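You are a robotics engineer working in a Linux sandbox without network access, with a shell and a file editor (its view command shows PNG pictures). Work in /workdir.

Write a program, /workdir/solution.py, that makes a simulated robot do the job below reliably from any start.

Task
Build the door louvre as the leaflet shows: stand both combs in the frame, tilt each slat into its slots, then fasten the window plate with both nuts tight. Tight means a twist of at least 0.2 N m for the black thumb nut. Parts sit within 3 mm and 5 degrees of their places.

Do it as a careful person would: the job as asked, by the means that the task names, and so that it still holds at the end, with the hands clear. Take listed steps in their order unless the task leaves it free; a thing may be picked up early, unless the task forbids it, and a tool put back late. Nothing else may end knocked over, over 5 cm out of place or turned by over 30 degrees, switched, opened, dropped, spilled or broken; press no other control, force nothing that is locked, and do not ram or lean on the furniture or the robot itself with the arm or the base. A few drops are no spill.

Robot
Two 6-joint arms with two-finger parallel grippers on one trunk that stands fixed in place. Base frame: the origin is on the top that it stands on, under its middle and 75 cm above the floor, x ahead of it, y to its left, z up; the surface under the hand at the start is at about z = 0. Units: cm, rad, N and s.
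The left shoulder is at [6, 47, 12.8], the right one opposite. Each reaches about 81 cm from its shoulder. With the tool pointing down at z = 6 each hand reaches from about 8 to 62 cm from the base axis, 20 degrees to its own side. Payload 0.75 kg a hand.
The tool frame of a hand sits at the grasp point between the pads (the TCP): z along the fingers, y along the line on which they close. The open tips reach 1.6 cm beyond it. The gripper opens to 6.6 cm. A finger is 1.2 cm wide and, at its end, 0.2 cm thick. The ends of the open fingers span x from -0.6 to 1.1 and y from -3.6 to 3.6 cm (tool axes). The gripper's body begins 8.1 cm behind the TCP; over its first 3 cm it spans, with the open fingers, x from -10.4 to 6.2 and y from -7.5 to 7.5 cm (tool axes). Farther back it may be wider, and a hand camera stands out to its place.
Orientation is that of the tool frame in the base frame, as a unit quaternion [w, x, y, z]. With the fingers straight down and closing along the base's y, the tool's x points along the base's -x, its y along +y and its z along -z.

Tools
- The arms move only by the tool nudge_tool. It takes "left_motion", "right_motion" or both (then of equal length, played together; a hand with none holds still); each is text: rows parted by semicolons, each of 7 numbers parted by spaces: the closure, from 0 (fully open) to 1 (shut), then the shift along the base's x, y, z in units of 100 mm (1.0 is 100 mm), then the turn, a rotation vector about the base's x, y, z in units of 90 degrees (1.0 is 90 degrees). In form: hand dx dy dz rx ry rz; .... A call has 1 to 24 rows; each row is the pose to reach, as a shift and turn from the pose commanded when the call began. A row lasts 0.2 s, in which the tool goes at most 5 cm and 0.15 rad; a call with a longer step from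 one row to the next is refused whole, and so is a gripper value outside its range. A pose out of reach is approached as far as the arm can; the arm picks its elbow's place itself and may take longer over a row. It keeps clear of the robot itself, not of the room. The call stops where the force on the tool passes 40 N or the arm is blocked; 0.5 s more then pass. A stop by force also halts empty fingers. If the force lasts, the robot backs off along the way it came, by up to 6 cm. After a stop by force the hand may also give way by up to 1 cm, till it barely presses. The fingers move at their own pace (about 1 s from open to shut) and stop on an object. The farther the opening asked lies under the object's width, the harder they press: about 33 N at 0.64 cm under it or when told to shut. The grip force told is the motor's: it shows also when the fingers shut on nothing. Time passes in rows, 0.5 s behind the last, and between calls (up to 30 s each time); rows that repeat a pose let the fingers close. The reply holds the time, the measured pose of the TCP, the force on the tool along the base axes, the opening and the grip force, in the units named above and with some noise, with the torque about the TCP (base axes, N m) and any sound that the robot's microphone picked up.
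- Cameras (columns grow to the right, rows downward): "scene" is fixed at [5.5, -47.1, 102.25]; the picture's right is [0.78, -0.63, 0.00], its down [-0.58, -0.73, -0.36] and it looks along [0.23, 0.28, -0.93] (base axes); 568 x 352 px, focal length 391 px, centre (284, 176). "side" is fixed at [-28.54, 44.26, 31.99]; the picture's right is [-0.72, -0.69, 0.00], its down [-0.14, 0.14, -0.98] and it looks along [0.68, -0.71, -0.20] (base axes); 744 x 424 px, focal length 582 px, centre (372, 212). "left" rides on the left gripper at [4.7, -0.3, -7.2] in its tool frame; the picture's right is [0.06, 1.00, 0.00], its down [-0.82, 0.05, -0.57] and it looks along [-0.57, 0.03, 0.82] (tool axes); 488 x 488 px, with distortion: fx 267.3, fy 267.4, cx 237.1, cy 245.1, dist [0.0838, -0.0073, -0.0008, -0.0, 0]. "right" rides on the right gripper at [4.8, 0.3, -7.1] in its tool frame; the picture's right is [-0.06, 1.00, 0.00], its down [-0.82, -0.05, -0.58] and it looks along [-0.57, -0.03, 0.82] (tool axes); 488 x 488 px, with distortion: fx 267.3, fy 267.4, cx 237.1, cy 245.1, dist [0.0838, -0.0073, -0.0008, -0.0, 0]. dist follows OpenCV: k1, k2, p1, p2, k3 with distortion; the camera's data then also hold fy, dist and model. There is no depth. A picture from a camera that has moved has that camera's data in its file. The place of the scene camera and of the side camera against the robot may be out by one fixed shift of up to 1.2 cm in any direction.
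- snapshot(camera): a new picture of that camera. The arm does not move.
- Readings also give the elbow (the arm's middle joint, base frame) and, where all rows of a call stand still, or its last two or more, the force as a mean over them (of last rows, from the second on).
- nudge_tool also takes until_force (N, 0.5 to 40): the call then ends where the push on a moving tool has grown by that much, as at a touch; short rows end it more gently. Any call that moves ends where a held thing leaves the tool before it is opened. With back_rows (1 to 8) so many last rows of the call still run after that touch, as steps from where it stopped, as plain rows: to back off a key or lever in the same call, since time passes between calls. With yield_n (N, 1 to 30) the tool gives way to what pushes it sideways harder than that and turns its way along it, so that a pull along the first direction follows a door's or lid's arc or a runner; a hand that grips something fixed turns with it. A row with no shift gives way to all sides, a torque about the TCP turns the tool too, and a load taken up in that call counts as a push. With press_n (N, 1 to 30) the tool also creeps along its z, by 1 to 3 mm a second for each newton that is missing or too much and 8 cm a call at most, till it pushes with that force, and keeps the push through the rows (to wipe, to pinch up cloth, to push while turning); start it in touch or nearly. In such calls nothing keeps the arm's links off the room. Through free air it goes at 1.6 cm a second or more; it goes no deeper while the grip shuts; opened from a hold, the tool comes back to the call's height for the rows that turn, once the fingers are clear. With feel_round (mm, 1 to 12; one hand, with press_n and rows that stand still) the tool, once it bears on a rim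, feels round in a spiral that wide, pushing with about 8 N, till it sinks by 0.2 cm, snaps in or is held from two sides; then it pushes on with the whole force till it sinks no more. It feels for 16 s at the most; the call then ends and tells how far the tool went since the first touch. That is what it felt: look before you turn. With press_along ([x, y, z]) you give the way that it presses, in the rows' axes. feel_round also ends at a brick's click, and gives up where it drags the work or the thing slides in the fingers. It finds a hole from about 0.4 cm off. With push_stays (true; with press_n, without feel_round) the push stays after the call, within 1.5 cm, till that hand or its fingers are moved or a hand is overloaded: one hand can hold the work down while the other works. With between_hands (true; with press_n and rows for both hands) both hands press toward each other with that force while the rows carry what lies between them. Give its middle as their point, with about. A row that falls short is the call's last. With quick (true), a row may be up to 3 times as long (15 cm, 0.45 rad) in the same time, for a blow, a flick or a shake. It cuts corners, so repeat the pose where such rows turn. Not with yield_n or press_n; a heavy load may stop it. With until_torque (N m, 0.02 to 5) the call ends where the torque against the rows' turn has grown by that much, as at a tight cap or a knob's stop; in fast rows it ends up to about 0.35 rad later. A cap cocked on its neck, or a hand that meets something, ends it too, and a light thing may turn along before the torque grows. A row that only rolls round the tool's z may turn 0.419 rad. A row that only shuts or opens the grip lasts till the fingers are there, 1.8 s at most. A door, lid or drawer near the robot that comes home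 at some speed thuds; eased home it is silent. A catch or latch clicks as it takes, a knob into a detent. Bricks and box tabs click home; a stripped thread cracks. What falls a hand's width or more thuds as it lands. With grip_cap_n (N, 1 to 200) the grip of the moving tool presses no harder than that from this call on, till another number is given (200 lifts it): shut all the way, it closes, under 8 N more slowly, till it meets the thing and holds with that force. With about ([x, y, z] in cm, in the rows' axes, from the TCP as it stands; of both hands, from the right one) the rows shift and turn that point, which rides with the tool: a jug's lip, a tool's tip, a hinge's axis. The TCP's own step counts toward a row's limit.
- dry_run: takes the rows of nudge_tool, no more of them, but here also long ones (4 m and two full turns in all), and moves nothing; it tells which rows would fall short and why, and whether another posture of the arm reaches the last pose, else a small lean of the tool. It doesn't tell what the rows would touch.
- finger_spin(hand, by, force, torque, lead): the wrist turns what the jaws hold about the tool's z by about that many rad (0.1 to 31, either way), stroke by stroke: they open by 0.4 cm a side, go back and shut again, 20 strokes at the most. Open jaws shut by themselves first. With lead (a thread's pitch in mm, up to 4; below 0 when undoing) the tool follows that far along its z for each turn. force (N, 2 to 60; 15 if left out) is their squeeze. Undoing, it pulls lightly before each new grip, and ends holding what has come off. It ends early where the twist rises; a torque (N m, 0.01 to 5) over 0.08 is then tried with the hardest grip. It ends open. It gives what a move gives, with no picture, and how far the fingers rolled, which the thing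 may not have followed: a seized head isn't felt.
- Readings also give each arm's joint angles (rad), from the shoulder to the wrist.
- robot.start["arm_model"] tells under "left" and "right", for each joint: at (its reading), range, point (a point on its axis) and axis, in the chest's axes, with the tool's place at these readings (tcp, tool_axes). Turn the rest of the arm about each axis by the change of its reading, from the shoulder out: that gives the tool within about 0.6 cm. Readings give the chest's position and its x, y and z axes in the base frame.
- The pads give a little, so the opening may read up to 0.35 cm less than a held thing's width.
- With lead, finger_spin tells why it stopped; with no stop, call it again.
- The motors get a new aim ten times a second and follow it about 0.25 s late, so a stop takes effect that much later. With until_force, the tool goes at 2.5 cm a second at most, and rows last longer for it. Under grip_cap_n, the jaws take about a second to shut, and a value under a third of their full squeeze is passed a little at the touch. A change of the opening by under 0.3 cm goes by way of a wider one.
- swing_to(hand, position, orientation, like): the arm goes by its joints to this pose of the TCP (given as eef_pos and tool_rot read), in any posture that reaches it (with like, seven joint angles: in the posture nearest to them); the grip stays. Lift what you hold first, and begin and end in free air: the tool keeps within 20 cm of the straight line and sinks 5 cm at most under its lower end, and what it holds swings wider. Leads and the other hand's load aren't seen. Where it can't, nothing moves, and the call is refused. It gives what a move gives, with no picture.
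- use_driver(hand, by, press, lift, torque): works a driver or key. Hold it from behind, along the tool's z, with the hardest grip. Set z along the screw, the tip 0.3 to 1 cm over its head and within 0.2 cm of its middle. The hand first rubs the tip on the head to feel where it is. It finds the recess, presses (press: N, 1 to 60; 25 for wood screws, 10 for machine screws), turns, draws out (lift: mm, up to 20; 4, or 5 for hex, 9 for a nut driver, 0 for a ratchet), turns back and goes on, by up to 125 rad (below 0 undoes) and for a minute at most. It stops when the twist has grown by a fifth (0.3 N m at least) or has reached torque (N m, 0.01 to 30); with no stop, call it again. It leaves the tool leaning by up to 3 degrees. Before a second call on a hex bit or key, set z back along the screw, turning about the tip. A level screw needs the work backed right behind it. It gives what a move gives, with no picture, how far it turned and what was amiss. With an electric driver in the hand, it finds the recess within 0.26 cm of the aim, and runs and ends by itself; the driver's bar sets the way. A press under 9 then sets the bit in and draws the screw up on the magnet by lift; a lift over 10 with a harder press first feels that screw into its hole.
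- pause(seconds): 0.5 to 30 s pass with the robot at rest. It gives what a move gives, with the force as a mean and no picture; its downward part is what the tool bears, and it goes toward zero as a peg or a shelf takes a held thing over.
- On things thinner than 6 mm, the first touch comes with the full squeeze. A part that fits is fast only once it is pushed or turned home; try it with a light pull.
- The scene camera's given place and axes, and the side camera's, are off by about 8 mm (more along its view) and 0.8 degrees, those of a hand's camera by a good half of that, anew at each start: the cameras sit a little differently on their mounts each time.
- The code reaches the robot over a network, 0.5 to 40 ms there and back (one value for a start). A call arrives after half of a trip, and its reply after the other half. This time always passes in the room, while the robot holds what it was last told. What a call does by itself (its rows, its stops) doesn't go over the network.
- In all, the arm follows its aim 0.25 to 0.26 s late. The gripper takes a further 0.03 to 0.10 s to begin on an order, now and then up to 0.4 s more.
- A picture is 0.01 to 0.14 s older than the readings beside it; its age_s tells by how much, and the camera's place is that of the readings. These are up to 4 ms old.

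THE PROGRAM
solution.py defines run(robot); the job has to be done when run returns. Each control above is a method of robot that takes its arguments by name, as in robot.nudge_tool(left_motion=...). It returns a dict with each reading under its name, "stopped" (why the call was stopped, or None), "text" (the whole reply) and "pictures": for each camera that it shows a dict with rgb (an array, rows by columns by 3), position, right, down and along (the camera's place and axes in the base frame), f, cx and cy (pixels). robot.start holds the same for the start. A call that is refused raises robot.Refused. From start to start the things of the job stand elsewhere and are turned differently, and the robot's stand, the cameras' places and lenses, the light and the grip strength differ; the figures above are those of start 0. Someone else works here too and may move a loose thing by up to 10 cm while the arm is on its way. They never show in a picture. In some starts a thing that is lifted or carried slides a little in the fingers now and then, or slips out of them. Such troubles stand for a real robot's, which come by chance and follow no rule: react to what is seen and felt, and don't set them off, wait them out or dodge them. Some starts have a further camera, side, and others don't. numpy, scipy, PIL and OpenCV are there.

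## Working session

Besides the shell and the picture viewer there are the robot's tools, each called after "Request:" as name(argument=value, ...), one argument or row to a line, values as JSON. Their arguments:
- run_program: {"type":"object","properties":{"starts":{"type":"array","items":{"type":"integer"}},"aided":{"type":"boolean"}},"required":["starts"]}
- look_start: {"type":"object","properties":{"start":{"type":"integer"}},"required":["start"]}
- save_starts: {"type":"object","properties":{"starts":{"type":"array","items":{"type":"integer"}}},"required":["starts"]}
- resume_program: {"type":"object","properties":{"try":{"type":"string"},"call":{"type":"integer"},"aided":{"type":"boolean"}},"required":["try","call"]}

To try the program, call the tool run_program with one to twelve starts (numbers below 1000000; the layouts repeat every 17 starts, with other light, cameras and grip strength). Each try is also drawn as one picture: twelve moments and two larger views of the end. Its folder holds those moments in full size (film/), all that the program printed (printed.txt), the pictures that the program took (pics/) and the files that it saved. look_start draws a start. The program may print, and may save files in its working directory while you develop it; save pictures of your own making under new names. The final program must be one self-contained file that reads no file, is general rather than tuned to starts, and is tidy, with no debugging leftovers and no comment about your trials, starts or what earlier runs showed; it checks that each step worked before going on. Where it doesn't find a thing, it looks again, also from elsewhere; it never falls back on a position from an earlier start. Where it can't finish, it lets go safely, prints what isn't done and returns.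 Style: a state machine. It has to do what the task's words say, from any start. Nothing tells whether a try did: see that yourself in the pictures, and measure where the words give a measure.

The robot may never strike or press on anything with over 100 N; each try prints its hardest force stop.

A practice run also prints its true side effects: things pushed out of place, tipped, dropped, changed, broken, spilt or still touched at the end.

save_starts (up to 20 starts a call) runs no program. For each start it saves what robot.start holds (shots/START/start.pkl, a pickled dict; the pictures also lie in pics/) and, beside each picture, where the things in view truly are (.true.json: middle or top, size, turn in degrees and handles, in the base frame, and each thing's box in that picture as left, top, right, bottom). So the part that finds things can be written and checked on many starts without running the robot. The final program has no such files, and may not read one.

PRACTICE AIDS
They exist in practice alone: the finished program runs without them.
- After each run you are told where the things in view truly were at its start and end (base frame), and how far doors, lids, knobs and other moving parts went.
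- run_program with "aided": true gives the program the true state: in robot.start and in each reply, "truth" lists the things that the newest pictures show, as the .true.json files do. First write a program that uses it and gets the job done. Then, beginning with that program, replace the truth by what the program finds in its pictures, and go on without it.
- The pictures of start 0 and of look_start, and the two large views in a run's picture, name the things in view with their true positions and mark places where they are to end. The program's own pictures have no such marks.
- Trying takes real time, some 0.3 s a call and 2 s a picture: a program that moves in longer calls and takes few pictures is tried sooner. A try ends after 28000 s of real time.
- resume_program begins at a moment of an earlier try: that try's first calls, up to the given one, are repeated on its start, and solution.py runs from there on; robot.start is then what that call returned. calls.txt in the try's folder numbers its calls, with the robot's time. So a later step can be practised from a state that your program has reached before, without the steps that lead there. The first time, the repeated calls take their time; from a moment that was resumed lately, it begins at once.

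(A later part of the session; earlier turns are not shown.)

```bash
cd /workdir; cat src/60_job.py
```

```text
# ---------------------------------------------------------------------------------------------
# The job
# ---------------------------------------------------------------------------------------------

class Job:
    """The state machine. Each state does one thing, checks it and returns the next state.

    locate > survey > choose > [search] > pick > ... > check > done > choose ... > finish
        comb, slat: [relay] > hand_over > gauge > stand or slot > slide_home
        plate:      lay
        nut:        [set_down > pick] > thread > check > run_down > check > tighten
    A state that fails raises Trouble, which leads to recover, and in the end to give_up.
    """

    PATIENCE = 10
    TIGHT, AMPLE = 0.225, 0.33

    def __init__(self, robot):
        self.robot, self.body = robot, Body(robot)
        self.left, self.right = self.body.arms
        self.bench = Bench(robot, self.body)
        self.steps = ([(COMB, seat) for seat in COMB_SEATS] + [(SLAT, seat) for seat in SLAT_SEATS]
                      + [(PLATE, PLATE_SEAT)] + [(NUT, seat) for seat in NUT_SEATS])
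        self.part, self.lost_at, self.mistakes = None, None, []
        self.setbacks, self.rounds, self.down, self.twist = 0, 0, False, 0

    def run(self, state):
        while state and self.setbacks < self.PATIENCE + 3:
            try:
                state = state()
            except (Trouble, self.robot.Refused) as trouble:
                print("Setback in %s: %s" % (state.__name__, trouble))
                self.setbacks += 1
                remedy = getattr(trouble, "remedy", None) or self.recover
                state = remedy if self.setbacks < self.PATIENCE else self.give_up
        left = [NAMES[shape] for shape, _ in self.steps]
        print("Not done: " + ", ".join("%d x %s" % (left.count(name), name) for name in dict.fromkeys(left))
              if left else "The louvre is built and both nuts are tight.")

    # What the states share -----------------------------------------------------------------

    @property
    def seat(self):
        return self.bench.frame.pose @ self.steps[0][1]

    @property
    def blade(self):
        return BLADES[self.part.shape]

    @staticmethod
    def best(options, lack):
        """The cheapest of (cost, ...) options."""
        option = min(options, key=lambda option: option[0], default=None)
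        if option is None:
            raise Trouble(lack)
        return option[1:]

    def swing(self, path, pose):
        return path.swing(pose, self.bench.terrain())

    def aside(self, arm, y):
        """The path that takes an arm clear of work at this y."""
        y = max(20, y + 26) if arm is self.left else min(-30, y - 26)
        return self.swing(arm.path().fingers(arm.OPEN), shift(27, y, 18) @ DOWN)

    def go(self, arm, pose):
        """Takes one arm to the pose and the other out of its way."""
        path = arm.path() if arm.load else arm.path().fingers(arm.OPEN)
        self.body.move(self.swing(path, pose), self.aside(self.body.other(arm), pose[1, 3]))

    def close_on(self, arm, width):
        self.body.grip(arm, 0)
        if not self.holds(arm, width):
            raise Trouble("the fingers did not close on the part")

    def squeeze(self, arm, width):
        self.close_on(arm, width)
        self.part.give_to(arm)

    @staticmethod
    def holds(arm, width):
        return max(width - 0.45, 0.03) < arm.width < width + 0.2

    def sight(self, view, cov, share=0.7, points=20):
        """Measures how the part sits in the fingers."""
        if not self.bench.update(view, self.part, cov, share, points):
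            raise Trouble("the part does not show in the fingers")

    def flip_for(self, nominal):
        """The flip of the held part in which its grip is most like the nominal one."""
        return max(FLIPS[self.part.shape], key=lambda flip: np.trace((self.part.grip @ flip @ nominal)[:3, :3]))

    def lose(self, how):
        """Forgets where the part is, so that it will be searched for."""
        self.part.give_to(None)
        self.lost_at, self.part.pose = self.part.pose[:3, 3], None
        return Trouble(how)

    # States: finding things ----------------------------------------------------------------

    def locate(self):
        """Finds the kitting board; if need be with the hands out of the way, or from the side."""
        pictures = self.robot.start["pictures"]
        view = View(pictures["scene"])
        if self.setbacks:
            self.body.move(*(self.swing(arm.path(), shift(30, y, 26) @ DOWN) for arm, y in zip(self.body.arms, (50, -72))))
            view = self.bench.picture("side" if "side" in pictures and self.setbacks % 3 == 0 else "scene")
        board = find_board(view)
        if board is None:
            raise Trouble("the kitting board does not show")
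        self.bench.lay_out(board)
        return self.survey

    def survey(self):
        """Calibrates both arms on a round of looks at the board."""
        bench, arms = self.bench, self.body.arms
        mounted, looks = dict.fromkeys(arms, False), dict.fromkeys(arms, 0)
        for arm in arms:
            arm.calibration = Calibration(arm.linkage, arm.calibration.nominal_mount)
        for poses in (None, (shift(-6, 32, 12), shift(0, -2, 14) @ rx(-30)),
                      (shift(-9, 25, 14) @ rx(-45), shift(-2, -6, 14) @ rx(35)),
                      (shift(-6, 36, 14) @ rz(-40), shift(0, 0, 14) @ rz(-90))):
            if poses:
                self.body.move(*(self.swing(arm.path(), bench.board.pose @ pose @ DOWN) for arm, pose in zip(arms, poses)))
            for arm in arms:
                view = bench.picture(arm.side)
                mounted[arm] = mounted[arm] or bench.learn_mount(arm, view)
                looks[arm] += bench.look(arm, view).calibrated
        if min(looks.values()) < 2:
            raise Trouble("the hand cameras do not show the kit where the fixed camera does")
        self.setbacks = 0
        return self.choose

    def choose(self):
        """Takes up the leaflet's next step, with the nearest part that suits it."""
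        if not self.steps:
            return self.finish
        loose = [part for part in self.bench.parts if part.shape is self.steps[0][0] and part.seat is None]
        self.part = min(loose, key=lambda part: np.inf if part.pose is None else distance(part.pose, self.seat))
        self.lost_at = carry(self.bench.board.pose, (-15, 8, 0))
        return self.search if self.part.pose is None else self.pick

    def viewpoints(self, spot):
        """The ways for a hand's camera to look down on a spot, as (cost, arm, pose)."""
        terrain, hand = self.bench.terrain(), hand_points(Arm.OPEN)
        for arm, yaw, lean in itertools.product(self.body.arms, (0, -35, 35), (15, 0, -15, -30, -45)):
            pose = shift(*spot[:2], 2) @ rz(yaw + 15 * ((self.setbacks + 1) % 3 - 1)) @ ry(lean) @ DOWN @ shift(z=-16)
            cloud = carry(pose, hand)
            if arm.margin(pose) > 0.05 and terrain.clearance(cloud) > 2 and not crowding(cloud):
                yield (arm is self.left) + abs(yaw) / 50 + abs(lean) / 40 - 4 * min(arm.margin(pose), 0.3), arm, pose

    def find(self, view):
        """Finds the part in the picture, where it was if it shows there, and notes the other nut if that shows too."""
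        part, bench = self.part, self.bench
        found = [pose for pose in Finder(bench, view, part).find()
                 if sum(distance(pose, mistake) < 1.5 for mistake in self.mistakes) < 2]
        near = [pose for pose in found if part.pose is not None and distance(pose, part.pose) < 2.5]
        if not near and part.pose is not None and bench.update(view, part, spread(0.25, 3), 0.77):
            near = [part.pose]
        if not near + found:
            return False
        part.pose, part.on_rest = (near + found)[0], False
        for other in bench.parts:
            if other.shape is part.shape is NUT and other.pose is None:
                other.pose = next((pose for pose in found if distance(pose, part.pose) > 2.2), None)
        return True

    def search(self):
        """Looks for the part where it was last, then farther and farther from there."""
        spots = carry(self.bench.board.pose, list(itertools.product((-19, -4, 11), range(-44, 45, 22), (0,))))
        for spot in [self.lost_at, *sorted(spots, key=lambda spot: np.linalg.norm(spot - self.lost_at))]:
            options = list(self.viewpoints(spot))
            if options:
                arm, pose = self.best(options, "")
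                self.go(arm, pose)
                if self.find(self.bench.look(arm)):
                    return self.pick
        self.mistakes, self.setbacks = [], self.setbacks + 1
        raise Trouble("the %s is nowhere to be seen" % NAMES[self.part.shape])

    # States: taking a part and putting it down ---------------------------------------------

    def picks(self):
        """The ways to take the part as it lies, as (cost, arm, pose)."""
        shape, terrain = self.part.shape, self.bench.terrain(self.part, spare=0.2)
        hand = hand_points(WIDTHS[shape] + 1.2)
        sag = 0.12 * (TIP[2] - hand[:, 2:]) * EZ
        for arm in self.body.arms:
            for cost, grip in pick_grips(shape, arm.side):
                pose = self.part.pose @ grip
                room = terrain.clearance(carry(pose, hand) - sag) - 0.3 * (shape is NUT) if pose[2, 2] < -0.5 else 0
                if room > 0:
                    depth = min(DEPTHS[shape], room + 0.1)
                    pose = pose @ shift(z=depth)
                    margin = arm.margin(pose, pose @ shift(z=-6), shift(z=2) @ pose @ shift(z=-4))
                    cost += 1.5 * max(crowding(carry(pose @ shift(z=-back), hand)) for back in (0, 6))
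                    if margin > 0:
                        yield cost - depth - 4 * min(margin, 0.2) - 0.05 * margin + 0.05 * pose[0, 0], arm, pose

    def pick(self):
        """Looks at the part from close by and, once it lies as expected, takes it."""
        part, bench = self.part, self.bench
        for _ in range(4):
            if part.shape is NUT and np.linalg.norm(gap(part.pose, self.seat)[:2]) < 0.6:
                return self.check
            options = list(self.picks())
            if not options:
                self.mistakes.append(part.pose)
                raise self.lose("no hand can take the part as it lies")
            arm, pose = self.best(options, "")
            self.go(arm, pose @ shift(z=-6))
            before, view = part.pose, bench.look(arm)
            resting = part.on_rest and bench.update(view, part, spread((0.3, 0.3, 0.03), (0.3, 0.3, 3)), 0.8)
            if not resting and not self.find(view):
                self.mistakes.append(before)
                raise self.lose("the part is not where it was")
            if part.shape is NUT:
                part.pose = part.pose @ turn(EZ * rotvec(inv(part.pose) @ before)[2])
            else:
                part.pose = max((part.pose @ flip for flip in (HALF_TURNS if part.shape is not COMB else [shift()])),
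                                key=lambda pose: np.trace((inv(before) @ pose)[:3, :3]))
            if np.linalg.norm(gap(before, part.pose) * (1, 1, 1, 7, 7, 7)) < 1:
                break
        pose, width = part.pose @ inv(before) @ pose, WIDTHS[part.shape]
        path = arm.path().fingers(width + 1.3).line(pose @ shift(z=-2.5))
        if part.shape is NUT:
            self.body.approach(path, pose, pose[:3, 2], 0.15)
        else:
            self.body.push(path.line(pose, 1.0))
        self.squeeze(arm, width)
        self.body.move(arm.path().by(2 * EZ, 1.0).back(4, 2.0))
        return self.carry_on

    def carry_on(self):
        """Goes on according to which hand holds the part, and how."""
        part, arm = self.part, self.part.holder
        if part.shape is NUT:
            return self.thread if arm is self.right and part.grip[2, 2] < -0.75 else self.set_down
        if part.shape is PLATE:
            return self.lay
        if arm is self.left:
            return self.hand_over
        return self.show if self.holds(arm, self.blade.thickness) else self.relay

    def resting_places(self):
        """The ways to put the held part down on a free, level spot, as (cost, pose of the tool)."""
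        part, arm = self.part, self.part.holder
        terrain, points = self.bench.terrain(spare=0.3), carry(part.grip, part.shape.table[:, :3])
        hand, radius = hand_points(arm.width + 1), np.abs(part.shape.table[:, :2]).max() + 1.7
        ring = np.c_[np.vstack([disc(0, 0, radius * size) for size in (0.3, 0.65, 1)]), np.zeros(48)]
        for spot in carry(self.bench.board.pose, list(itertools.product(range(-20, 8, 3), range(-36, 45, 4), (0,)))):
            heights = terrain.under(spot + ring)
            reach = self.right.margin(shift(*spot[:2], 4) @ DOWN)
            if part.shape is NUT and (np.ptp(heights) > 0.1 or reach < 0.2):
                continue
            for yaw, lean in itertools.product(range(-180, 180, 45), range(-40, 51, 10) if part.shape is NUT else (0,)):
                pose = rz(yaw) @ ry(lean) @ DOWN
                pose = shift(*(spot - (pose @ part.grip)[:3, 3])) @ pose
                pose = shift(z=-terrain.clearance(carry(pose, points))) @ pose
                tilt = np.arccos(np.clip((pose @ part.grip)[2, 2], -1, 1)) * (part.shape is NUT)
                cloud = carry(pose, hand)
                lift = max(0, 0.1 - terrain.clearance(cloud))
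                if lift < 0.8 and not crowding(cloud):
                    yield (tilt + lift + 0.3 * np.ptp(heights) + 0.003 * np.linalg.norm(gap(pose, arm.pose) * (1, 1, 1, 5, 5, 5)),
                           shift(z=lift) @ pose)

    def put_down(self):
        arm = self.part.holder
        options = sorted(self.resting_places(), key=lambda option: option[0])
        pose = next((pose for _, pose in options if arm.margin(pose, shift(z=5) @ pose) > 0.1), None)
        if pose is None:
            raise Trouble("there is no place to put the part down")
        self.go(arm, shift(z=5) @ pose)
        self.body.push(arm.path().line(shift(z=1) @ pose).line(pose, 0.3))
        self.part.give_to(None)
        self.body.grip(arm, arm.width + 1.0)
        self.body.push(arm.path().back(4))

    def set_down(self):
        """Puts down a part that is held the wrong way, a nut upright and within the right hand's reach."""
        self.put_down()
        self.lost_at, self.part.pose = self.part.pose[:3, 3], None
        self.rounds += 1
        if self.rounds > 3:
            raise Trouble("the part keeps lying the wrong way")
        return self.search

    # States: combs and slats ---------------------------------------------------------------

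    def stations(self, flip, grips):
        """Where to hold the blade on edge for the hands to have these grips; after a setback, before a new backdrop."""
        terrain, wish = self.bench.terrain(spare=0.5), (0, 12, -12, -24)[self.setbacks % 4]
< truncated lines 295-310 >
...):
        """The other hand takes the held blade with this grip."""
        part, giver = self.part, self.part.holder
        self.meet(taker, flip, grip, width, *later)
        if giver.width > 1:
            self.sight(self.bench.look(giver), spread((0.7, 0.1, 0.4), (4, 7, 2)), 0.55)
        self.bench.update(self.bench.look(taker), part, spread(0.1, 0.5))
        pose = part.pose @ flip @ grip
        self.body.approach(taker.path().line(pose @ shift(z=-3), 2.0), pose, pose[:3, 2], 0.25)
        self.squeeze(taker, width)
        self.body.grip(giver, giver.width + 1.7)
        self.body.move(giver.path().back(2.5, 1.25).fingers(giver.OPEN).back(3 if giver is self.left else 6, 2.0))

    def relay(self):
        """The left hand takes the blade by its edges."""
        flip = self.flip_for(DOWN if self.right.width > 1 else self.blade.pinched)
        self.pass_on(self.left, flip, self.blade.held, WIDTHS[self.part.shape], (self.right, self.blade.pinched))
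        return self.hand_over

    def hand_over(self):
        """The right hand pinches the blade."""
        self.pass_on(self.right, self.flip_for(self.blade.held), self.blade.pinched, self.blade.thickness)
        return self.gauge

    def show(self):
        """Brings the pinched blade before the left camera again."""
        self.meet(self.left, self.flip_for(self.blade.pinched), self.blade.held, self.left.OPEN)
        return self.gauge

    def level_in_pinch(self):
        """Between the pads a blade can only lie in their middle plane."""
        grip = self.part.grip
        normal = EY * np.sign(grip[1, 2])
        self.part.grip = axes(grip[:3, 0] * (1, 0, 1), grip[:3, 1] * (1, 0, 1), normal, grip[:3, 3] * (1, 0, 1))

    def gauge(self):
        """The left camera measures how the blade sits in the pinch."""
        self.sight(self.bench.look(self.left), spread((0.5, 0.5, 0.2), (2, 2, 6)), 0.64)
        self.level_in_pinch()
        nominal = self.blade.pinched
        off = gap(nominal @ shift(*TIP), inv(self.part.grip @ self.flip_for(nominal)) @ shift(*TIP))
        if abs(off[0]) > 0.8 or abs(off[1]) > 0.35 + 0.5 * (self.part.shape is COMB) or abs(off[5]) > 10 * DEG:
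            raise Trouble("the part sits askew in the pinch", self.relay)
        return self.stand if self.part.shape is COMB else self.slot

    def tool_for(self, offset):
        """The right tool's pose with the blade at this offset from its seat."""
        if self.part.shape is COMB:
            return self.seat @ offset @ inv(self.part.grip)
        pinched = inv(self.part.grip @ self.flip_for(self.blade.pinched))
        flip = max(HALF_TURNS[:2], key=lambda flip: self.right.margin(self.seat @ flip @ pinched))
        return self.seat @ offset @ flip @ pinched

    def back_out(self, how):
        self.body.push(self.right.path().line(self.tool_for(shift(y=self.blade.entry + 2)), 0.7))
        return Trouble(how)

    def take_aim(self):
        """The right camera sees the frame, and the pinched blade edge on."""
        view = self.bench.follow_frame(self.bench.look(self.right))
        self.bench.update(view, self.part, spread((0.02, 0.02, 0.06), (0.2, 0.4, 0.1)), 0.5, 15)
        return 0.12 * ((self.setbacks + 1) % 3 - 1)

    def stand(self):
        """Starts the comb in its grooves: the left end first and against its back, then the right end."""
        part, arm, body, bench, entry = self.part, self.right, self.body, self.bench, self.blade.entry
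        corner = shift(-COMB_HALF[0], -COMB_HALF[1])

        def tool(along, out, aside, tilt):
            return self.tool_for(shift(along, out, aside) @ corner @ rz(tilt) @ inv(corner))

        def watch():
            seen = bench.update(bench.look(self.left), part, spread((0.2, 0.3, 0.1), (0.5, 0.5, 3)))
            self.level_in_pinch()
            return seen

        lookout = shift(*self.seat[:2, 3] - (7.75, -21), 8.2) @ rz(-45) @ ry(-25) @ DOWN
        body.move(self.swing(arm.path(), tool(0, entry + 4, 0, 0)).line(tool(0.2, entry + 1.3, 0, 2.5)),
                  self.swing(self.left.path().by(6 * EY, 3.0), lookout))
        watch()
        aside = self.take_aim()
        body.approach(arm.path(), tool(0.2, entry + 0.3, aside, 2.5), -EZ, 0.12)
        body.push(arm.path().line(tool(0.2, entry - 0.8, aside, 2.5), 0.3).line(tool(-0.15, entry - 0.8, aside, 2.5), 0.12)
                  .wait().line(tool(-0.12, entry - 0.85, aside, 1.2), 0.1).line(tool(-0.1, entry - 0.9, aside, 0), 0.1)
                  .line(tool(0, entry - 1.3, 0, 0), 0.2))
        seen, off = watch(), untwist(inv(self.seat) @ part.pose)
        if not seen or off[1] > entry - 0.8 or abs(off[5]) > 1.5 * DEG:
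            raise self.back_out("the comb caught on the frame")
        return self.slide_home

    def slot(self):
        """Starts the slat in its slots."""
        arm, body, entry, way = self.right, self.body, self.blade.entry, -self.seat[:3, 1]
        body.move(self.swing(arm.path(), self.tool_for(shift(y=entry + 4))).line(self.tool_for(shift(y=entry + 1.3))),
                  self.aside(self.left, self.seat[1, 3] + 15))
        aside = self.take_aim()
        body.approach(arm.path(), self.tool_for(shift(0, entry + 0.3, aside)), way, 0.15)
        if body.push(arm.path().line(self.tool_for(shift(0, entry - 1.6, aside)), 0.4)) @ way < -0.5:
            raise self.back_out("the slat caught on the combs")
        return self.slide_home

    def slide_home(self):
        """Slides the blade down as far as the fingers have room, and lets go."""
        part, arm, body, way = self.part, self.right, self.body, -self.seat[:3, 1]
        short = -0.15 if part.shape is COMB else 0.8 if self.steps[0][1] is SLAT_SEATS[0] else 0.25
        if body.push(arm.path().line(self.tool_for(shift(y=short)), 0.5), until_force=14) @ way < -0.5:
            raise self.back_out("the part did not slide home")
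        part.give_to(None)
        body.grip(arm, self.blade.thickness + 0.55)
        body.push(arm.path().by(-3.5 * way, 1.0).by(-2 * way, 2.0))
        return self.check

    def repinch(self):
        """Pinches a blade that stands short of its seat."""
        arm, blade = self.right, self.blade
        pose = max((self.part.pose @ flip @ blade.pinched for flip in HALF_TURNS[:2]), key=arm.margin)
        self.go(arm, pose @ shift(z=-5))
        self.body.approach(arm.path().fingers(blade.thickness + 0.7).wait(4), pose @ shift(z=-1.3), pose[:3, 2], 0.15)
        self.body.push(arm.path().line(pose, 0.4))
        self.squeeze(arm, blade.thickness)
        self.level_in_pinch()
        return self.slide_home

    # States: the plate and the nuts --------------------------------------------------------

    def settle(self, seated, top, bottom):
        """Lowers the held part over the studs' tops, feeling round; gives how high above its seat it stays."""
        arm = self.right
        self.body.approach(arm.path(), shift(z=top + 0.3) @ seated, -EZ, 0.15)
        path = arm.path().line(shift(z=top - 0.15) @ seated, 0.25)
        for row in range(22):
            path.to(shift(*(0.04 + 0.012 * row) * rz(45 * row)[:2, 0], top - 0.15 - 0.005 * row) @ seated)
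        self.body.push(path)
        self.body.push(arm.path().line(shift(z=bottom) @ seated, 0.25))
        return arm.miss(seated)[2]

    def release(self):
        self.part.give_to(None)
        self.body.grip(self.right, WIDTHS[self.part.shape] + 1.0)
        self.body.push(self.right.path().by(3 * EZ, 1.0))

    def lay(self):
        """Lays the plate over the studs."""
        part, arm = self.part, self.right
        part.grip = part.grip @ self.flip_for(BAR_GRIP)
        for height, cov in ((6, spread((0.5, 0.1, 0.3), (2, 5, 1))), (2.6, spread((0.1, 0.1, 0.15), (1, 1.5, 0.5)))):
            self.go(arm, shift(z=height) @ self.seat @ inv(part.grip))
            self.sight(self.bench.follow_frame(self.bench.look(arm)), cov)
        if self.settle(self.seat @ inv(part.grip), 1.25, 0) > 0.42:
            self.body.push(arm.path().by(3 * EZ, 0.7))
            raise Trouble("the plate did not go over the studs")
        self.release()
        return self.check

    def thread(self):
        """Puts the nut on its stud, down to where the thread begins, and lets go."""
        part, arm = self.part, self.right
        axis = unit(part.grip[:3, 2] * (1, 0, 1))
        part.grip = axes(np.cross(EY, axis), EY, axis, part.grip[:3, 3] * (1, 0, 1))
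        terrain, hand = self.bench.terrain(), hand_points(arm.width)

        def room(seat):
            pose = shift(z=1.5) @ seat @ inv(part.grip)
            return min(arm.margin(pose), 0.25) + min(terrain.clearance(carry(pose, hand)), 0)

        seat = max((shift(*self.seat[:3, 3]) @ rz(yaw) for yaw in sorted(range(-150, 181, 30), key=abs)), key=room)
        self.go(arm, shift(z=3) @ seat @ inv(part.grip))
        view = self.bench.follow_frame(self.bench.look(arm))
        self.sight(view, spread((0.25, 0.1, 0.25), (1.5, 10, 0.01)), 0.48, 15)
        if part.grip[2, 2] > -0.7:
            raise Trouble("the nut sits askew in the fingers", self.set_down)
        seat[:3, 3] = self.seat[:3, 3]
        if self.settle(seat @ inv(part.grip), 1.1, THREADED - 0.45) > THREADED + 0.27:
            self.body.push(arm.path().by(2.5 * EZ, 0.7))
            raise Trouble("the nut did not go over the stud")
        self.release()
        self.rounds, self.down, self.twist = 0, False, 0
        return self.check

    def straddle(self, height, aside):
        """Brings the open fingers round the stud, their tips this high over the plate and this far off its axis."""
        arm, pose = self.right, shift(*self.seat[:3, 3] - (0, 0, NUT_FOOT - height)) @ DOWN @ shift(-aside, 0, -TIP[2])
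        path = self.swing(arm.path().fingers(WIDTHS[NUT] + 1.2), pose @ shift(z=-3))
        self.body.approach(path, pose, -EZ, 0.15)

    def stroke(self, way):
        """Turns the nut as far as the wrist goes; tells whether it resisted."""
        arm, body = self.right, self.body
        body.roll(arm, -2.8 * way)
        self.close_on(arm, WIDTHS[NUT])
        resisted = body.roll(arm, 2.8 * way, until_torque=0.12 if way > 0 else 0.8)
        body.grip(arm, WIDTHS[NUT] + 1.2)
        return resisted

    def run_down(self):
        """Turns the nut stroke by stroke until it resists; one that came tight too high up is eased first."""
        self.straddle(0.9, 0)
        if self.twist > self.TIGHT:
            self.stroke(-1)
        self.twist, self.down = 0, any(self.stroke(1) for _ in range(9))
        self.body.push(self.right.path().by(3.5 * EZ, 1.0))
        if not self.down:
            raise Trouble("the nut does not run down", self.check)
        return self.check

    def tighten(self):
        """Turns the nut in small steps and measures the twist, until that is ample or the fingers slip."""
        arm, body, twists = self.right, self.body, [0]
        self.straddle(0.4, 0.15)
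        self.close_on(arm, WIDTHS[NUT])
        start, angle = arm.pose, arm.linkage.backward(arm.command)[5]
        for step in range(1, 16):
            body.roll(arm, angle + 0.05 * step)
            twists.append(arm.torque)
            self.twist = max(self.twist, np.mean(twists[-2:]))
            if self.twist > self.AMPLE or np.linalg.norm(arm.miss(start)[:2]) > 0.55:
                break
        body.grip(arm, WIDTHS[NUT] + 1.2)
        body.push(arm.path().by(3.5 * EZ, 1.0))
        if self.twist < self.TIGHT:
            self.down = self.twist > 0.1
            raise Trouble("the nut took a twist of only %.2f N m" % self.twist, self.check)
        return self.check

    # States: checking, recovering and ending -----------------------------------------------

    def check(self):
        """Looks whether the part is in its seat, or on the way there; if need be from a second side."""
        part, arm, bench, shape = self.part, self.right, self.bench, self.part.shape
        for back, aside in ((5, 4 * (shape is SLAT)), (8, 9)):
            self.go(arm, shift(*self.seat[:2, 3] - (back, aside), 16) @ DOWN)
            view = bench.follow_frame(bench.look(arm))
            fits = [bench.measure(view, part, cov, self.seat @ offset) for offset, cov in near_seat(shape)]
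            fit = max(fits, key=lambda fit: (fit.share + 0.05 * (fit is fits[0])) * (fit.matched.sum() >= 25))
            if fit.good(0.65, 25):
                break
        else:
            part.pose = self.seat
            raise self.lose("the part is not in its seat")
        part.pose, off = fit.pose, untwist(inv(self.seat) @ fit.pose)
        if shape is NUT:
            if self.twist < self.TIGHT:
                return self.tighten if self.down else self.run_down
            home = off[2] < 0.2
        else:
            home = np.linalg.norm(off[:3]) < 0.25 and np.linalg.norm(off[3:]) < 3 * DEG
        if not home:
            raise Trouble("the part is short of its seat", {NUT: self.run_down, PLATE: self.pick}.get(shape, self.repinch))
        return self.done

    def done(self):
        self.part.pose = self.seat
        self.part.seat = self.steps.pop(0)[1]
        self.setbacks, self.rounds, self.down, self.twist, self.mistakes = 0, 0, False, 0, []
        return self.choose

    def free_hands(self):
        """Notes whether the part is still held, and draws back the hands that do not hold it."""
        part = self.part
        if part and part.holder and part.holder.width <= 0.03:
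            part.give_to(None)
        for arm in self.body.arms:
            if not arm.load and arm.width < arm.OPEN - 0.3:
                self.body.grip(arm, arm.width + 0.7 if arm.opening < 0.1 else arm.width)
                self.body.push(arm.path().back(5))

    def recover(self):
        """Takes stock after a setback and picks the state to go on with."""
        part, was_held = self.part, self.part and self.part.holder
        self.free_hands()
        if part is None:
            return self.locate
        if part.holder:
            widths = (WIDTHS[part.shape], self.blade.thickness) if part.shape in BLADES else (WIDTHS[part.shape],)
            sound = any(self.holds(part.holder, width) for width in widths) and self.setbacks % 5
            return self.carry_on if sound else self.set_down
        if part.pose is None:
            return self.search
        if distance(part.pose, self.seat) < 4:
            return self.check
        if was_held or self.setbacks > 1:
            self.lose("")
            return self.search
        part.on_rest = False
        return self.pick

    def give_up(self):
        """Puts down what is held."""
        self.free_hands()
        if self.part and self.part.holder:
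            self.put_down()
        return self.finish

    def finish(self):
        """Takes both hands clear of the work."""
        self.body.move(self.aside(self.left, 0), self.aside(self.right, -24))


def run(robot):
    job = Job(robot)
    job.run(job.locate)
```

```bash
cd /workdir; sed -n 288,315p src/60_job.py; cat src/00_head.py src/50_grips.py
```

```text
        return self.search

    # States: combs and slats ---------------------------------------------------------------

    def stations(self, flip, grips):
        """Where to hold the blade on edge for the hands to have these grips; after a setback, before a new backdrop."""
        terrain, wish = self.bench.terrain(spare=0.5), (0, 12, -12, -24)[self.setbacks % 4]
        for x, y, z, yaw in itertools.product((24, 27, 30), (-15, -12, -9), (13.5, 15.5), (0, -12, 12, -24, 24)):
            pose = shift(x, y, z) @ rz(yaw) @ rx(90)
            tools = [(arm, pose @ grip) for arm, grip in grips]
            margin = min(arm.margin(tool, tool @ shift(z=-6)) for arm, tool in tools)
            room = min(terrain.clearance(carry(tool, hand_points(5))) for _, tool in tools)
            yield (-min(margin, 0.3) - 0.2 * min(room, 1.0) + 0.002 * abs(yaw - wish)
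                   + 0.004 * np.linalg.norm(pose[:3, 3] - (27, -12, 13.5)), pose @ inv(flip))

    def meet(self, taker, flip, grip, width, *later):
        """Holds the blade out to the other hand, which stops short of this grip."""
        part, giver = self.part, self.part.holder
        place, = self.best(self.stations(flip, [(giver, inv(part.grip @ flip)), (taker, grip), *later]), "")
        self.body.move(self.swing(giver.path(), place @ inv(part.grip)),
                       self.swing(taker.path().fingers(width + 1.8), place @ flip @ grip @ shift(z=-6.5)))

    def pass_on(self, taker, flip, grip, width, *later):
        """The other hand takes the held blade with this grip."""
        part, giver = self.part, self.part.holder
        self.meet(taker, flip, grip, width, *later)
        if giver.width > 1:
            self.sight(self.bench.look(giver), spread((0.7, 0.1, 0.4), (4, 7, 2)), 0.55)
"""Builds the door louvre: two combs, nine slats, the window plate and two thumb nuts.

Every part is located by fitting its known outline to the edges in a camera picture. The same
fits calibrate the arms, whose readings are some degrees off. A state machine takes the steps in
the leaflet's order and checks each before the next. Lengths are in cm, poses are 4 x 4 matrices.
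"""
import itertools

import cv2
import numpy as np
from scipy.spatial.distance import cdist
from scipy.spatial.transform import Rotation

# ---------------------------------------------------------------------------------------------
# Poses
# ---------------------------------------------------------------------------------------------

DEG = np.pi / 180
EX, EY, EZ = np.eye(3)


def unit(v):
    v = np.asarray(v, float)
    return v / (np.linalg.norm(v, axis=-1, keepdims=True) + 1e-12)


def shift(x=0.0, y=0.0, z=0.0):
    pose = np.eye(4)
    pose[:3, 3] = x, y, z
    return pose


def turn(vector):
    pose = np.eye(4)
    pose[:3, :3] = cv2.Rodrigues(np.asarray(vector, float))[0]
    return pose


def rx(degrees):
    return turn(EX * degrees * DEG)


def ry(degrees):
    return turn(EY * degrees * DEG)


def rz(degrees):
    return turn(EZ * degrees * DEG)


def axes(x, y, z, origin=(0, 0, 0)):
    """The pose with these axes, made exactly square."""
    u, _, v = np.linalg.svd(np.array([x, y, z], float).T)
    pose = shift(*origin)
    pose[:3, :3] = u @ v
    return pose


def inv(pose):
    out = np.eye(4)
    out[:3, :3] = pose[:3, :3].T
    out[:3, 3] = -pose[:3, :3].T @ pose[:3, 3]
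    return out


def carry(pose, points):
    return np.asarray(points, float) @ pose[:3, :3].T + pose[:3, 3]


def rotvec(pose):
    return Rotation.from_matrix(pose[:3, :3]).as_rotvec()


def twist(six):
    """The pose for a shift and a rotation vector."""
    return shift(*six[:3]) @ turn(six[3:])


def untwist(pose):
    return np.r_[pose[:3, 3], rotvec(pose)]


def gap(a, b):
    """The shift and turn, along the outer axes, that take pose a to pose b."""
    return np.r_[b[:3, 3] - a[:3, 3], rotvec(b @ inv(a))]


def distance(a, b):
    return np.linalg.norm(b[:3, 3] - a[:3, 3])


def moved(pose, six):
    """The pose shifted, and turned about its own origin, along the outer axes."""
    out = turn(six[3:]) @ pose
    out[:3, 3] = pose[:3, 3] + six[:3]
    return out


def skew(v):
    return np.array([[0, -v[2], v[1]], [v[2], 0, -v[0]], [-v[1], v[0], 0]])


def adjoint(pose):
    """Takes a small twist in the pose's own frame to the outer frame."""
    out = np.zeros((6, 6))
    out[:3, :3] = out[3:, 3:] = pose[:3, :3]
    out[:3, 3:] = skew(pose[:3, 3]) @ pose[:3, :3]
    return out


def spread(cm, degrees):
    """A pose's covariance from its deviations, given as one number or one for each axis."""
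    return np.diag(np.r_[np.ones(3) * cm, np.ones(3) * np.asarray(degrees) * DEG] ** 2)


DOWN = axes(-EX, EY, -EZ)
HALF_TURNS = [shift(), ry(180), rx(180), rz(180)]



# ---------------------------------------------------------------------------------------------
# Grips: poses of the tool in a part's frame
# ---------------------------------------------------------------------------------------------

def edge_grip(at, depth=0.0, lean=0.0):
    """From the part's +z side, closing across its y, with the fingertips this far past its middle plane."""
    return shift(at) @ ry(lean) @ shift(z=-depth) @ DOWN @ shift(*-TIP)


def pinch(at, height, lean):
    """From the part's +y side, closing on its faces."""
    return shift(at, height) @ rz(lean) @ axes(-EX, -EZ, -EY) @ shift(*-TIP)


def wheel_grip(depth=0.0, lean=0.0):
    """Across a nut's wheel, whose middle then lies on the tool's axis."""
    return ry(lean) @ shift(z=TIP[2] - depth) @ DOWN


class Blade:
    """How a comb or a slat is handled.

    It is picked by its edges, held on edge by the left hand and pinched by the right one, which
    slides it down its own y into its seat. The grips hold for any of its flips. Entry is how far
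    from the seat it first meets the frame or the combs.
    """

    def __init__(self, thickness, picks, hold, pinched, entry):
        self.thickness, self.picks, self.hold, self.pinched, self.entry = thickness, picks, hold, pinched, entry
        self.held = rx(180) @ edge_grip(hold, 1.0)


BLADES = {COMB: Blade(0.3, (0.05, -2.1, -4.25), 4.35, pinch(0, 0.2, 0), 4.4),
          SLAT: Blade(0.2, (-1.0, -3.0), 3.0, pinch(-1.7, 0.95, 15), 3.7)}
BAR_GRIP = shift(0, np.mean(BAR)) @ edge_grip(-0.4)
FLIPS = {COMB: HALF_TURNS[:2], SLAT: HALF_TURNS, PLATE: HALF_TURNS}
WIDTHS = {COMB: 2 * COMB_HALF[1], SLAT: 2 * SLAT_HALF[1], PLATE: BAR[1] - BAR[0], NUT: 2 * NUT_RADIUS}
DEPTHS = {COMB: 1.0, SLAT: 1.0, PLATE: 0.5, NUT: 0.65}


def pick_grips(shape, side):
    """The grips with which a hand may pick a part up, as (cost, grip with the fingertips at its middle)."""
    leans = (0, 12, -12, 24, -24)
    if shape is NUT:
        return [(abs(lean) / 15 + 3 * (side == "left"), rz(yaw) @ wheel_grip(0, lean))
                for yaw in range(0, 360, 15) for lean in range(-180, 180, 10)]
    if shape is PLATE:
        return [(0, flip @ BAR_GRIP) for flip in FLIPS[shape] if side == "right"]
    if side == "left":
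        return [(abs(lean) / 60, flip @ rx(180) @ edge_grip(BLADES[shape].hold, 0, lean))
                for flip in FLIPS[shape] for lean in leans]
    return [(0.5 + abs(lean) / 60 + 0.1 * rank, flip @ edge_grip(at, 0, lean))
            for flip in FLIPS[shape] for rank, at in enumerate(BLADES[shape].picks) for lean in leans]


def near_seat(shape):
    """The ways a part can sit in its seat or short of it, as (offset, covariance)."""
    if shape in BLADES:
        return [(shift(y=out), spread((0.1, 0.4, 0.05), (1, 1, 1 + out))) for out in range(4)]
    if shape is NUT:
        return [(shift(z=out), spread((0.05, 0.05, 0.3), (1, 1, 0.01))) for out in (0, 0.7)]
    perched = [shift(z=0.65) @ ry(3), shift(z=0.65) @ ry(-3), shift(z=1.3)]
    return [(shift(), spread(0.1, 0.5))] + [(offset, spread((0.3, 0.3, 0.2), (3, 1, 2))) for offset in perched]
```

```bash
cd /workdir; cat src/30_arm.py
```

```text
# ---------------------------------------------------------------------------------------------
# The arms
# ---------------------------------------------------------------------------------------------

class Trouble(Exception):
    """A step did not work. The message says how; the remedy is the state to go on with, if there is a special one."""

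    def __init__(self, message, remedy=None):
        super().__init__(message)
        self.remedy = remedy


def crowding(points):
    """How far ahead these points have to move to keep clear of the robot's mast and the arms' bases."""
    lack = 0
    for x, y, radius, height in ((0, 0, 8, 99), (6, 47, 12, 22), (6, -47, 12, 22)):
        depth = np.sqrt(np.maximum(radius ** 2 - (points[..., 1] - y) ** 2, 0))
        inside = (depth > 0) & (points[..., 2] < height)
        lack = np.maximum(lack, (inside * (x + depth - points[..., 0])).max(-1))
    return lack


class Linkage:
    """An arm as its readings describe it. Joints: waist, shoulder, elbow, forearm, wrist, roll."""

    AXES = (EZ, EY, EY, EZ, EY, EZ)
    USED = [0, 1, 3, 4, 5, 6]

    def __init__(self, start, side):
        model = start["arm_model"][side]
        at, point, self.range = (np.array(model[key])[self.USED] for key in ("at", "point", "range"))
        way = np.sign(model["axis"][0][2])
        self.sense = np.array([way, 1, 1, way, 1, way])
        self.shoulder = point[1] + EZ * start["chest position"][2]
        self.upper = (point[2] - point[1]) @ (turn(EZ * way * at[0]) @ turn(EY * at[1]))[:3, :3]
        self.fore = np.linalg.norm(point[4] - point[2])
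        self.hand = np.linalg.norm(model["tcp"] - point[4])
        self.links = [shift(*self.shoulder), shift(), shift(*self.upper), shift(z=self.fore), shift(), shift()]

    def frames(self, joints):
        frames, pose = [], np.eye(4)
        for link, axis, angle in zip(self.links, self.AXES, joints):
            pose = pose @ link @ turn(axis * angle)
            frames.append(pose)
        return frames + [pose @ shift(z=self.hand)]

    def forward(self, joints):
        return self.frames(joints)[-1]

    def backward(self, pose):
        x, y, z = pose[:3, 3] - self.hand * pose[:3, 2] - self.shoulder
        upper, tilt = np.linalg.norm(self.upper), np.arctan2(self.upper[0], self.upper[2])
        bend = np.arccos(np.clip((x * x + y * y + z * z - upper ** 2 - self.fore ** 2)
                                 / (2 * upper * self.fore), -1, 1))
        line = np.arctan2(np.hypot(x, y), z) - np.arctan2(self.fore * np.sin(bend), upper + self.fore * np.cos(bend))
        waist = np.arctan2(y, x)
        wrist = (turn(EZ * waist) @ turn(EY * (line + bend))).T @ pose
        return np.array([waist, line - tilt, bend + tilt, np.arctan2(wrist[1, 2], wrist[0, 2]),
                         np.arccos(np.clip(wrist[2, 2], -1, 1)), np.arctan2(wrist[2, 1], -wrist[2, 0])])

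    def margin(self, joints):
        """How far the joints are from their stops, a stretched elbow and a straight wrist."""
        low, high = self.range.T
        return min((joints - low).min(), (high - joints).min(), joints[2] - 0.5, joints[4] - 0.3)

    def weights(self, joints):
        """About what the arm's own weight loads each joint with, in N m."""
        frames = self.frames(joints)
        elbow, wrist, tool = (frames[i][:3, 3] for i in (2, 4, 6))
        masses = [(0.8, (self.shoulder + elbow) / 2, 1), (0.7, (elbow + wrist) / 2, 2), (0.9, (wrist + tool) / 2, 5)]
        loads = np.zeros(6)
        for j, (frame, axis) in enumerate(zip(frames, self.AXES)):
            x, y, _ = sum(mass * (place - frame[:3, 3]) for mass, place, last in masses if last >= j)
            loads[j] = 0.098 * (frame[:3, :3] @ axis) @ (-y, x, 0)
        return loads


class Calibration:
    """A Kalman filter for what the readings miss: joint zeros, sag, the arm's place, the camera's mount."""

    ZEROS, SAG, PLACE, MOUNT = slice(0, 6), slice(6, 12), slice(12, 18), slice(18, 24)
    PIVOT = shift(35, -15, 0)

    def __init__(self, linkage, mount):
        self.linkage, self.nominal_mount = linkage, mount
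        self.state = np.zeros(24)
        self.cov = np.diag(np.r_[0.01, 0.012, 0.012, 0.03, 0.03, 0.06, 0, 0.001, 0.003, 0.006, 0.006, 0,
                                 1.6, 1.6, 0.4, 0.01, 0.01, 0.015, 0.4, 0.4, 0.4, 0.007, 0.007, 0.007] ** 2)

    def place(self, state):
        return self.PIVOT @ twist(state[self.PLACE]) @ inv(self.PIVOT)

    def mount(self, state=None):
        return self.nominal_mount @ twist((self.state if state is None else state)[self.MOUNT])

    def tool(self, joints, state=None, loads=None):
        state = self.state if state is None else state
        loads = self.linkage.weights(joints) if loads is None else loads
        return self.place(state) @ self.linkage.forward(joints + state[self.ZEROS] + state[self.SAG] * loads)

    def joints(self, tool):
        true = self.linkage.backward(inv(self.place(self.state)) @ tool)
        return true - self.state[self.ZEROS] - self.state[self.SAG] * self.linkage.weights(true)

    def camera_model(self, joints):
        loads = self.linkage.weights(joints)
        return lambda state: self.tool(joints, state, loads) @ self.mount(state)

    @staticmethod
    def slopes(model, state):
        into = inv(model(state))
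        changes = np.array([into @ model(state + 1e-5 * step) for step in np.eye(len(state))])
        return np.c_[changes[:, :3, 3], changes[:, 2, 1], changes[:, 0, 2], changes[:, 1, 0]].T / 1e-5

    def doubt(self, model):
        """The covariance of the pose that the model gives, in that pose's frame."""
        slopes = self.slopes(model, self.state)
        return slopes @ self.cov @ slopes.T

    def learn(self, model, seen, noise):
        state = self.state
        for _ in range(2):
            slopes = self.slopes(model, state)
            gain = self.cov @ slopes.T @ np.linalg.inv(slopes @ self.cov @ slopes.T + noise)
            state = self.state + gain @ (untwist(inv(model(state)) @ seen) + slopes @ (state - self.state))
        self.state, self.cov = state, self.cov - gain @ slopes @ self.cov


class Friction:
    """A Kalman filter for how far each joint's command has to lead it, moving up or down."""

    def __init__(self):
        self.state = np.r_[np.zeros(7), np.full(4, -0.003), 0, 0.005, 0.012, 0.009, 0.0035, 0.0035, 0.005]
        self.cov = np.diag(np.repeat([0.004, 0.002, 0.002], 6) ** 2)

    @staticmethod
    def terms(loads, way):
        return np.c_[np.eye(6), np.diag(loads), np.diag(way)]

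    def lead(self, loads, way):
        return self.terms(loads, way) @ self.state

    def way(self, loads, lead):
        """Where each joint stands in its dead band, from -1 to 1."""
        return np.clip((lead - self.lead(loads, np.zeros(6))) / np.maximum(self.state[12:], 0.002), -1, 1)

    def learn(self, loads, way, lead, travel, noise):
        self.cov[:6, :6] += np.eye(6) * (0.0007 + 0.002 * min(travel, 1.0)) ** 2
        pushed = np.abs(way) == 1
        terms = self.terms(loads, way)[pushed]
        gain = self.cov @ terms.T @ np.linalg.inv(terms @ self.cov @ terms.T + noise[np.ix_(pushed, pushed)])
        self.state = self.state + gain @ (lead[pushed] - terms @ self.state)
        self.cov = self.cov - gain @ terms @ self.cov


class Arm:
    """One arm. Its poses are true ones, in the kit's world; load is the part that it holds."""

    OPEN, ROLL_FRICTION = 6.6, 0.04
    DEAD = np.array([0.001, 0.001, 0.001, 0.003, 0.002, 0.004])

    def __init__(self, start, side):
        self.side, self.linkage, self.friction, self.load = side, Linkage(start, side), Friction(), None
        self.read(start)
        self.command, self.opening, self.aim, self.adrift = self.told, self.OPEN, self.joints, True
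        self.calibration = Calibration(self.linkage, inv(self.told) @ View(start["pictures"][side]).told)

    def read(self, reply):
        w, x, y, z = reply[self.side + "_tool_rot"]
        self.told = shift(*reply[self.side + "_eef_pos"]) @ turn(Rotation.from_quat([x, y, z, w]).as_rotvec())
        self.joints = self.linkage.backward(self.told)
        self.width, self.squeeze = reply[self.side + "_gripper_width"], reply[self.side + "_grasp_force"]
        self.force = np.array(reply[self.side + "_force"])
        self.torque = -self.told[:3, 2] @ reply[self.side + "_ft_torque"] - self.ROLL_FRICTION

    @property
    def pose(self):
        return self.calibration.tool(self.joints)

    @property
    def camera(self):
        return self.pose @ self.calibration.mount()

    def margin(self, *poses):
        return min(self.linkage.margin(self.calibration.joints(pose)) for pose in poses)

    def miss(self, pose):
        """How far the fingertips are from where this pose would put them."""
        return carry(self.pose, TIP) - carry(pose, TIP)

    def points(self):
        """Points on the hand and its load, in the tool's frame."""
        load = [carry(self.load.grip, self.load.shape.table[::12, :3])] if self.load else []
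        return np.vstack([hand_points(self.width), *load])

    def path(self):
        return Path(self)

    def lose_command(self):
        """After a stop, or a call that moves the arm by itself, its command is only known roughly."""
        self.command, self.aim, self.adrift = self.told, self.joints, True

    def commands(self, path):
        """The poses to command so that the joints, in spite of their friction, follow the path."""
        way = self.friction.way(self.linkage.weights(self.joints), self.linkage.backward(self.command) - self.joints)
        anchor, pushed, rows = self.joints, np.zeros(6), []
        for joints, opening in path:
            moving = np.abs(joints - anchor) > np.where((joints - anchor) * pushed > 0, 0, self.DEAD)
            way = np.where(moving, np.sign(joints - anchor), way)
            anchor, pushed = np.where(moving, joints, anchor), np.where(moving, way, pushed)
            lead = self.friction.lead(self.linkage.weights(anchor), way)
            rows.append((self.linkage.forward(anchor + lead), opening, pushed, joints))
        return rows

    def learn_friction(self, pushed, travel):
        """The tool's aim scatters in its turn about the TCP, which is no friction and is weighed less."""
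        turns = np.array([self.linkage.backward(self.told @ turn(0.004 * axis)) - self.joints for axis in np.eye(3)])
        lead = self.linkage.backward(self.command) - self.joints
        self.friction.learn(self.linkage.weights(self.joints), pushed, lead, travel,
                            turns.T @ turns + np.eye(6) * 0.0012 ** 2)


class Path(list):
    """An arm's rows of (joints, opening), built up from where it was last aimed."""

    def __init__(self, arm):
        super().__init__()
        self.arm, self.joints, self.opening = arm, arm.aim, arm.opening

    @property
    def end(self):
        return self.arm.calibration.tool(self.joints)

    def add(self, joints):
        self.joints = joints
        self.append((joints, self.opening))
        return self

    def to(self, pose):
        return self.add(self.arm.calibration.joints(pose))

    def swing(self, pose, terrain):
        """Goes there by the joints, easing in and out, and farther ahead or higher where something is in the way."""
        calibration, parts, points = self.arm.calibration, np.linspace(0, 1, 21), self.arm.points()
        change = calibration.joints(pose) - self.joints
        poses = [calibration.tool(self.joints + change * part) for part in parts]
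        tents = np.minimum(parts / parts[1:-1, None], (1 - parts) / (1 - parts[1:-1, None]))
        for way, need in ((EX, crowding), (EZ, lambda cloud: 2.0 - terrain.clearance(cloud))):
            lack = np.maximum(need(np.array([carry(p, points) for p in poses])), 0)
            lack = np.maximum(lack - lack[0] * (1 - parts) ** 4 - lack[-1] * parts ** 4, 0)
            bulge = (lack[1:-1, None] * np.sin(tents * np.pi / 2)).max(0)
            poses = [shift(*way * size) @ p for size, p in zip(bulge, poses)]
        steps = np.linalg.norm(np.array([gap(a, b) for a, b in zip(poses, poses[1:])]).reshape(-1, 2, 3), axis=2)
        rows = np.r_[0, np.cumsum((steps / (4.3, 0.138)).max(1) + 1e-6)]
        speeds = np.r_[0.5, np.ones(max(int(np.ceil(rows[-1])) - 1, 0)), 0.5]
        joints = np.array([calibration.joints(p) for p in poses])
        for row in np.cumsum(speeds) / speeds.sum() * rows[-1]:
            self.add(np.array([np.interp(row, rows, angles) for angles in joints.T]))
        return self

    def line(self, pose, step=1.5):
        """Goes there straight, by rows of this length."""
        start = self.end
        six = gap(start, pose)
        count = int(np.ceil(max(np.linalg.norm(six[:3]) / step, np.linalg.norm(six[3:]) / 0.13, 0.01) - 0.005))
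        for part in np.arange(1, count + 1) / count:
            self.to(moved(start, six * part))
        return self

    def by(self, vector, step=1.5):
        return self.line(shift(*vector) @ self.end, step)

    def back(self, distance, step=1.5):
        return self.line(self.end @ shift(z=-distance), step)

    def wait(self, rows=1):
        for _ in range(rows):
            self.add(self.joints)
        return self

    def fingers(self, opening):
        """Sets the opening from the next row on."""
        self.opening = min(opening, self.arm.OPEN)
        return self


class Body:
    """Both arms: plays their paths and keeps track of what was commanded."""

    def __init__(self, robot):
        self.robot = robot
        self.left, self.right = self.arms = [Arm(robot.start, side) for side in ("left", "right")]

    def other(self, arm):
        return self.left if arm is self.right else self.right

    def take(self, reply):
        for arm in self.arms:
            arm.read(reply)
        return reply

    def anchor(self, arm):
        """Gives the arm a known command again."""
        joints = arm.joints + arm.friction.lead(arm.linkage.weights(arm.joints), np.zeros(6))
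        command = arm.linkage.forward(joints)
        x, y, z, w = Rotation.from_matrix(command[:3, :3]).as_quat()
        try:
            self.take(self.robot.swing_to(hand=arm.side, position=command[:3, 3].tolist(), orientation=[w, x, y, z],
                                          like=np.insert(joints * arm.linkage.sense, 2, 0.0).tolist()))
        except self.robot.Refused:
            return
        arm.command, arm.aim, arm.adrift = command, arm.joints, False

    def play(self, *paths, **options):
        """Plays the paths together; gives the joints' last ways, or None if the robot stopped."""
        rows = {path.arm: self.within_limits(path.arm, path.arm.commands(path)) for path in paths if path}
        count = max(map(len, rows.values()), default=0)
        for first in range(0, count, 24):
            chunks = {arm: [mine[min(i, len(mine) - 1)] for i in range(first, min(first + 24, count))]
                      for arm, mine in rows.items()}
            motions = {arm.side + "_motion": self.motion(arm, chunk) for arm, chunk in chunks.items()}
            reply = self.take(self.robot.nudge_tool(**motions, **options))
            stopped = reply["stopped"] or "out of reach" in reply["text"]
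            for arm, chunk in chunks.items():
                arm.command, arm.opening, _, arm.aim = chunk[-1]
                if stopped:
                    arm.lose_command()
            if stopped:
                return None
        return {arm: mine[-1][2] for arm, mine in rows.items()}

    def move(self, *paths):
        """Plays paths through free air."""
        for path in paths:
            if path.arm.adrift:
                self.anchor(path.arm)
        before = {arm: arm.joints for arm in self.arms}
        ways = self.play(*self.staggered(*paths) if len(paths) == 2 else paths)
        if ways is None:
            raise Trouble("a move was stopped")
        for arm, pushed in ways.items():
            if np.linalg.norm(arm.miss(arm.calibration.tool(arm.aim))) > 2.0:
                arm.lose_command()
                raise Trouble("the %s hand fell short" % arm.side)
            arm.learn_friction(pushed, np.abs(arm.joints - before[arm]).max())

    def push(self, path, **options):
        """Plays a path that may meet something; gives how far the fingertips are from its end."""
        self.play(path, **options)
        path.arm.aim = path.arm.joints
        return path.arm.miss(path.end)

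    def approach(self, path, pose, way, within):
        """Comes to the pose along the way, and once more while the fingertips are not within reach of it."""
        for _ in range(3):
            self.move(path.line(shift(*-way) @ pose).line(pose, 0.5))
            if np.linalg.norm(path.arm.miss(pose)) < within:
                break
            path = path.arm.path()

    def grip(self, arm, opening):
        """Moves the fingers alone and waits for them."""
        arm.opening = min(opening, arm.OPEN)
        motion = self.motion(arm, [(arm.command, arm.opening)])
        if self.take(self.robot.nudge_tool(**{arm.side + "_motion": motion}))["stopped"]:
            arm.lose_command()
        arm.aim = arm.joints

    def roll(self, arm, to, **options):
        """Turns the wrist's last joint alone to this angle; tells whether the robot stopped it on the way."""
        angle = to - arm.linkage.backward(arm.command)[5]
        angles = np.linspace(0, angle, int(abs(angle) / 0.41) + 2)[1:]
        rows = [(arm.command @ turn(EZ * angle), arm.opening) for angle in angles]
        reply = self.take(self.robot.nudge_tool(**{arm.side + "_motion": self.motion(arm, rows)}, **options))
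        arm.command, arm.aim = rows[-1][0], arm.joints
        if reply["stopped"]:
            arm.lose_command()
        return bool(reply["stopped"])

    @staticmethod
    def staggered(first, second):
        """Lets one of two paths wait as long as it takes for the hands to keep apart."""
        clouds = [[carry(path.arm.calibration.tool(joints), path.arm.points())
                   for joints in [path.arm.aim] + [row[0] for row in path]] for path in (first, second)]
        apart = np.array([[cdist(a, b).min() for b in clouds[1]] for a in clouds[0]])
        time = np.arange(len(first) + len(second) + 1)

        def merit(delay):
            rows = np.clip(time + min(delay, 0), 0, len(first)), np.clip(time - max(delay, 0), 0, len(second))
            return np.minimum(apart[rows], 5).min() - 0.01 * max(len(first) - min(delay, 0), len(second) + max(delay, 0))

        delay = max(range(-len(second), len(first) + 1), key=merit)
        late = second if delay > 0 else first
        late[:0] = [(late.arm.aim, late.arm.opening)] * abs(delay)
        return first, second

    @staticmethod
    def within_limits(arm, rows):
        """Splits the rows that are longer than the robot takes."""
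        out, last = [], arm.command
        for pose, *rest in rows:
            six = gap(last, pose)
            count = int(max(np.linalg.norm(six[:3]) / 4.9, np.linalg.norm(six[3:]) / 0.148)) + 1
            out += [(moved(last, six * (i + 1) / count), *rest) for i in range(count)]
            last = pose
        return out

    @staticmethod
    def motion(arm, rows):
        """The rows as nudge_tool takes them, with turns that run on past half a circle."""
        lines, last = [], np.zeros(3)
        for pose, opening, *_ in rows:
            step, spin = gap(arm.command, pose).reshape(2, 3)
            last = min(spin, spin - 2 * np.pi * unit(spin), key=lambda option: np.linalg.norm(option - last))
            lines.append(" ".join("%.6f" % value for value in (1 - opening / arm.OPEN, *step / 10, *last / (90 * DEG))))
        return ";".join(lines)
```

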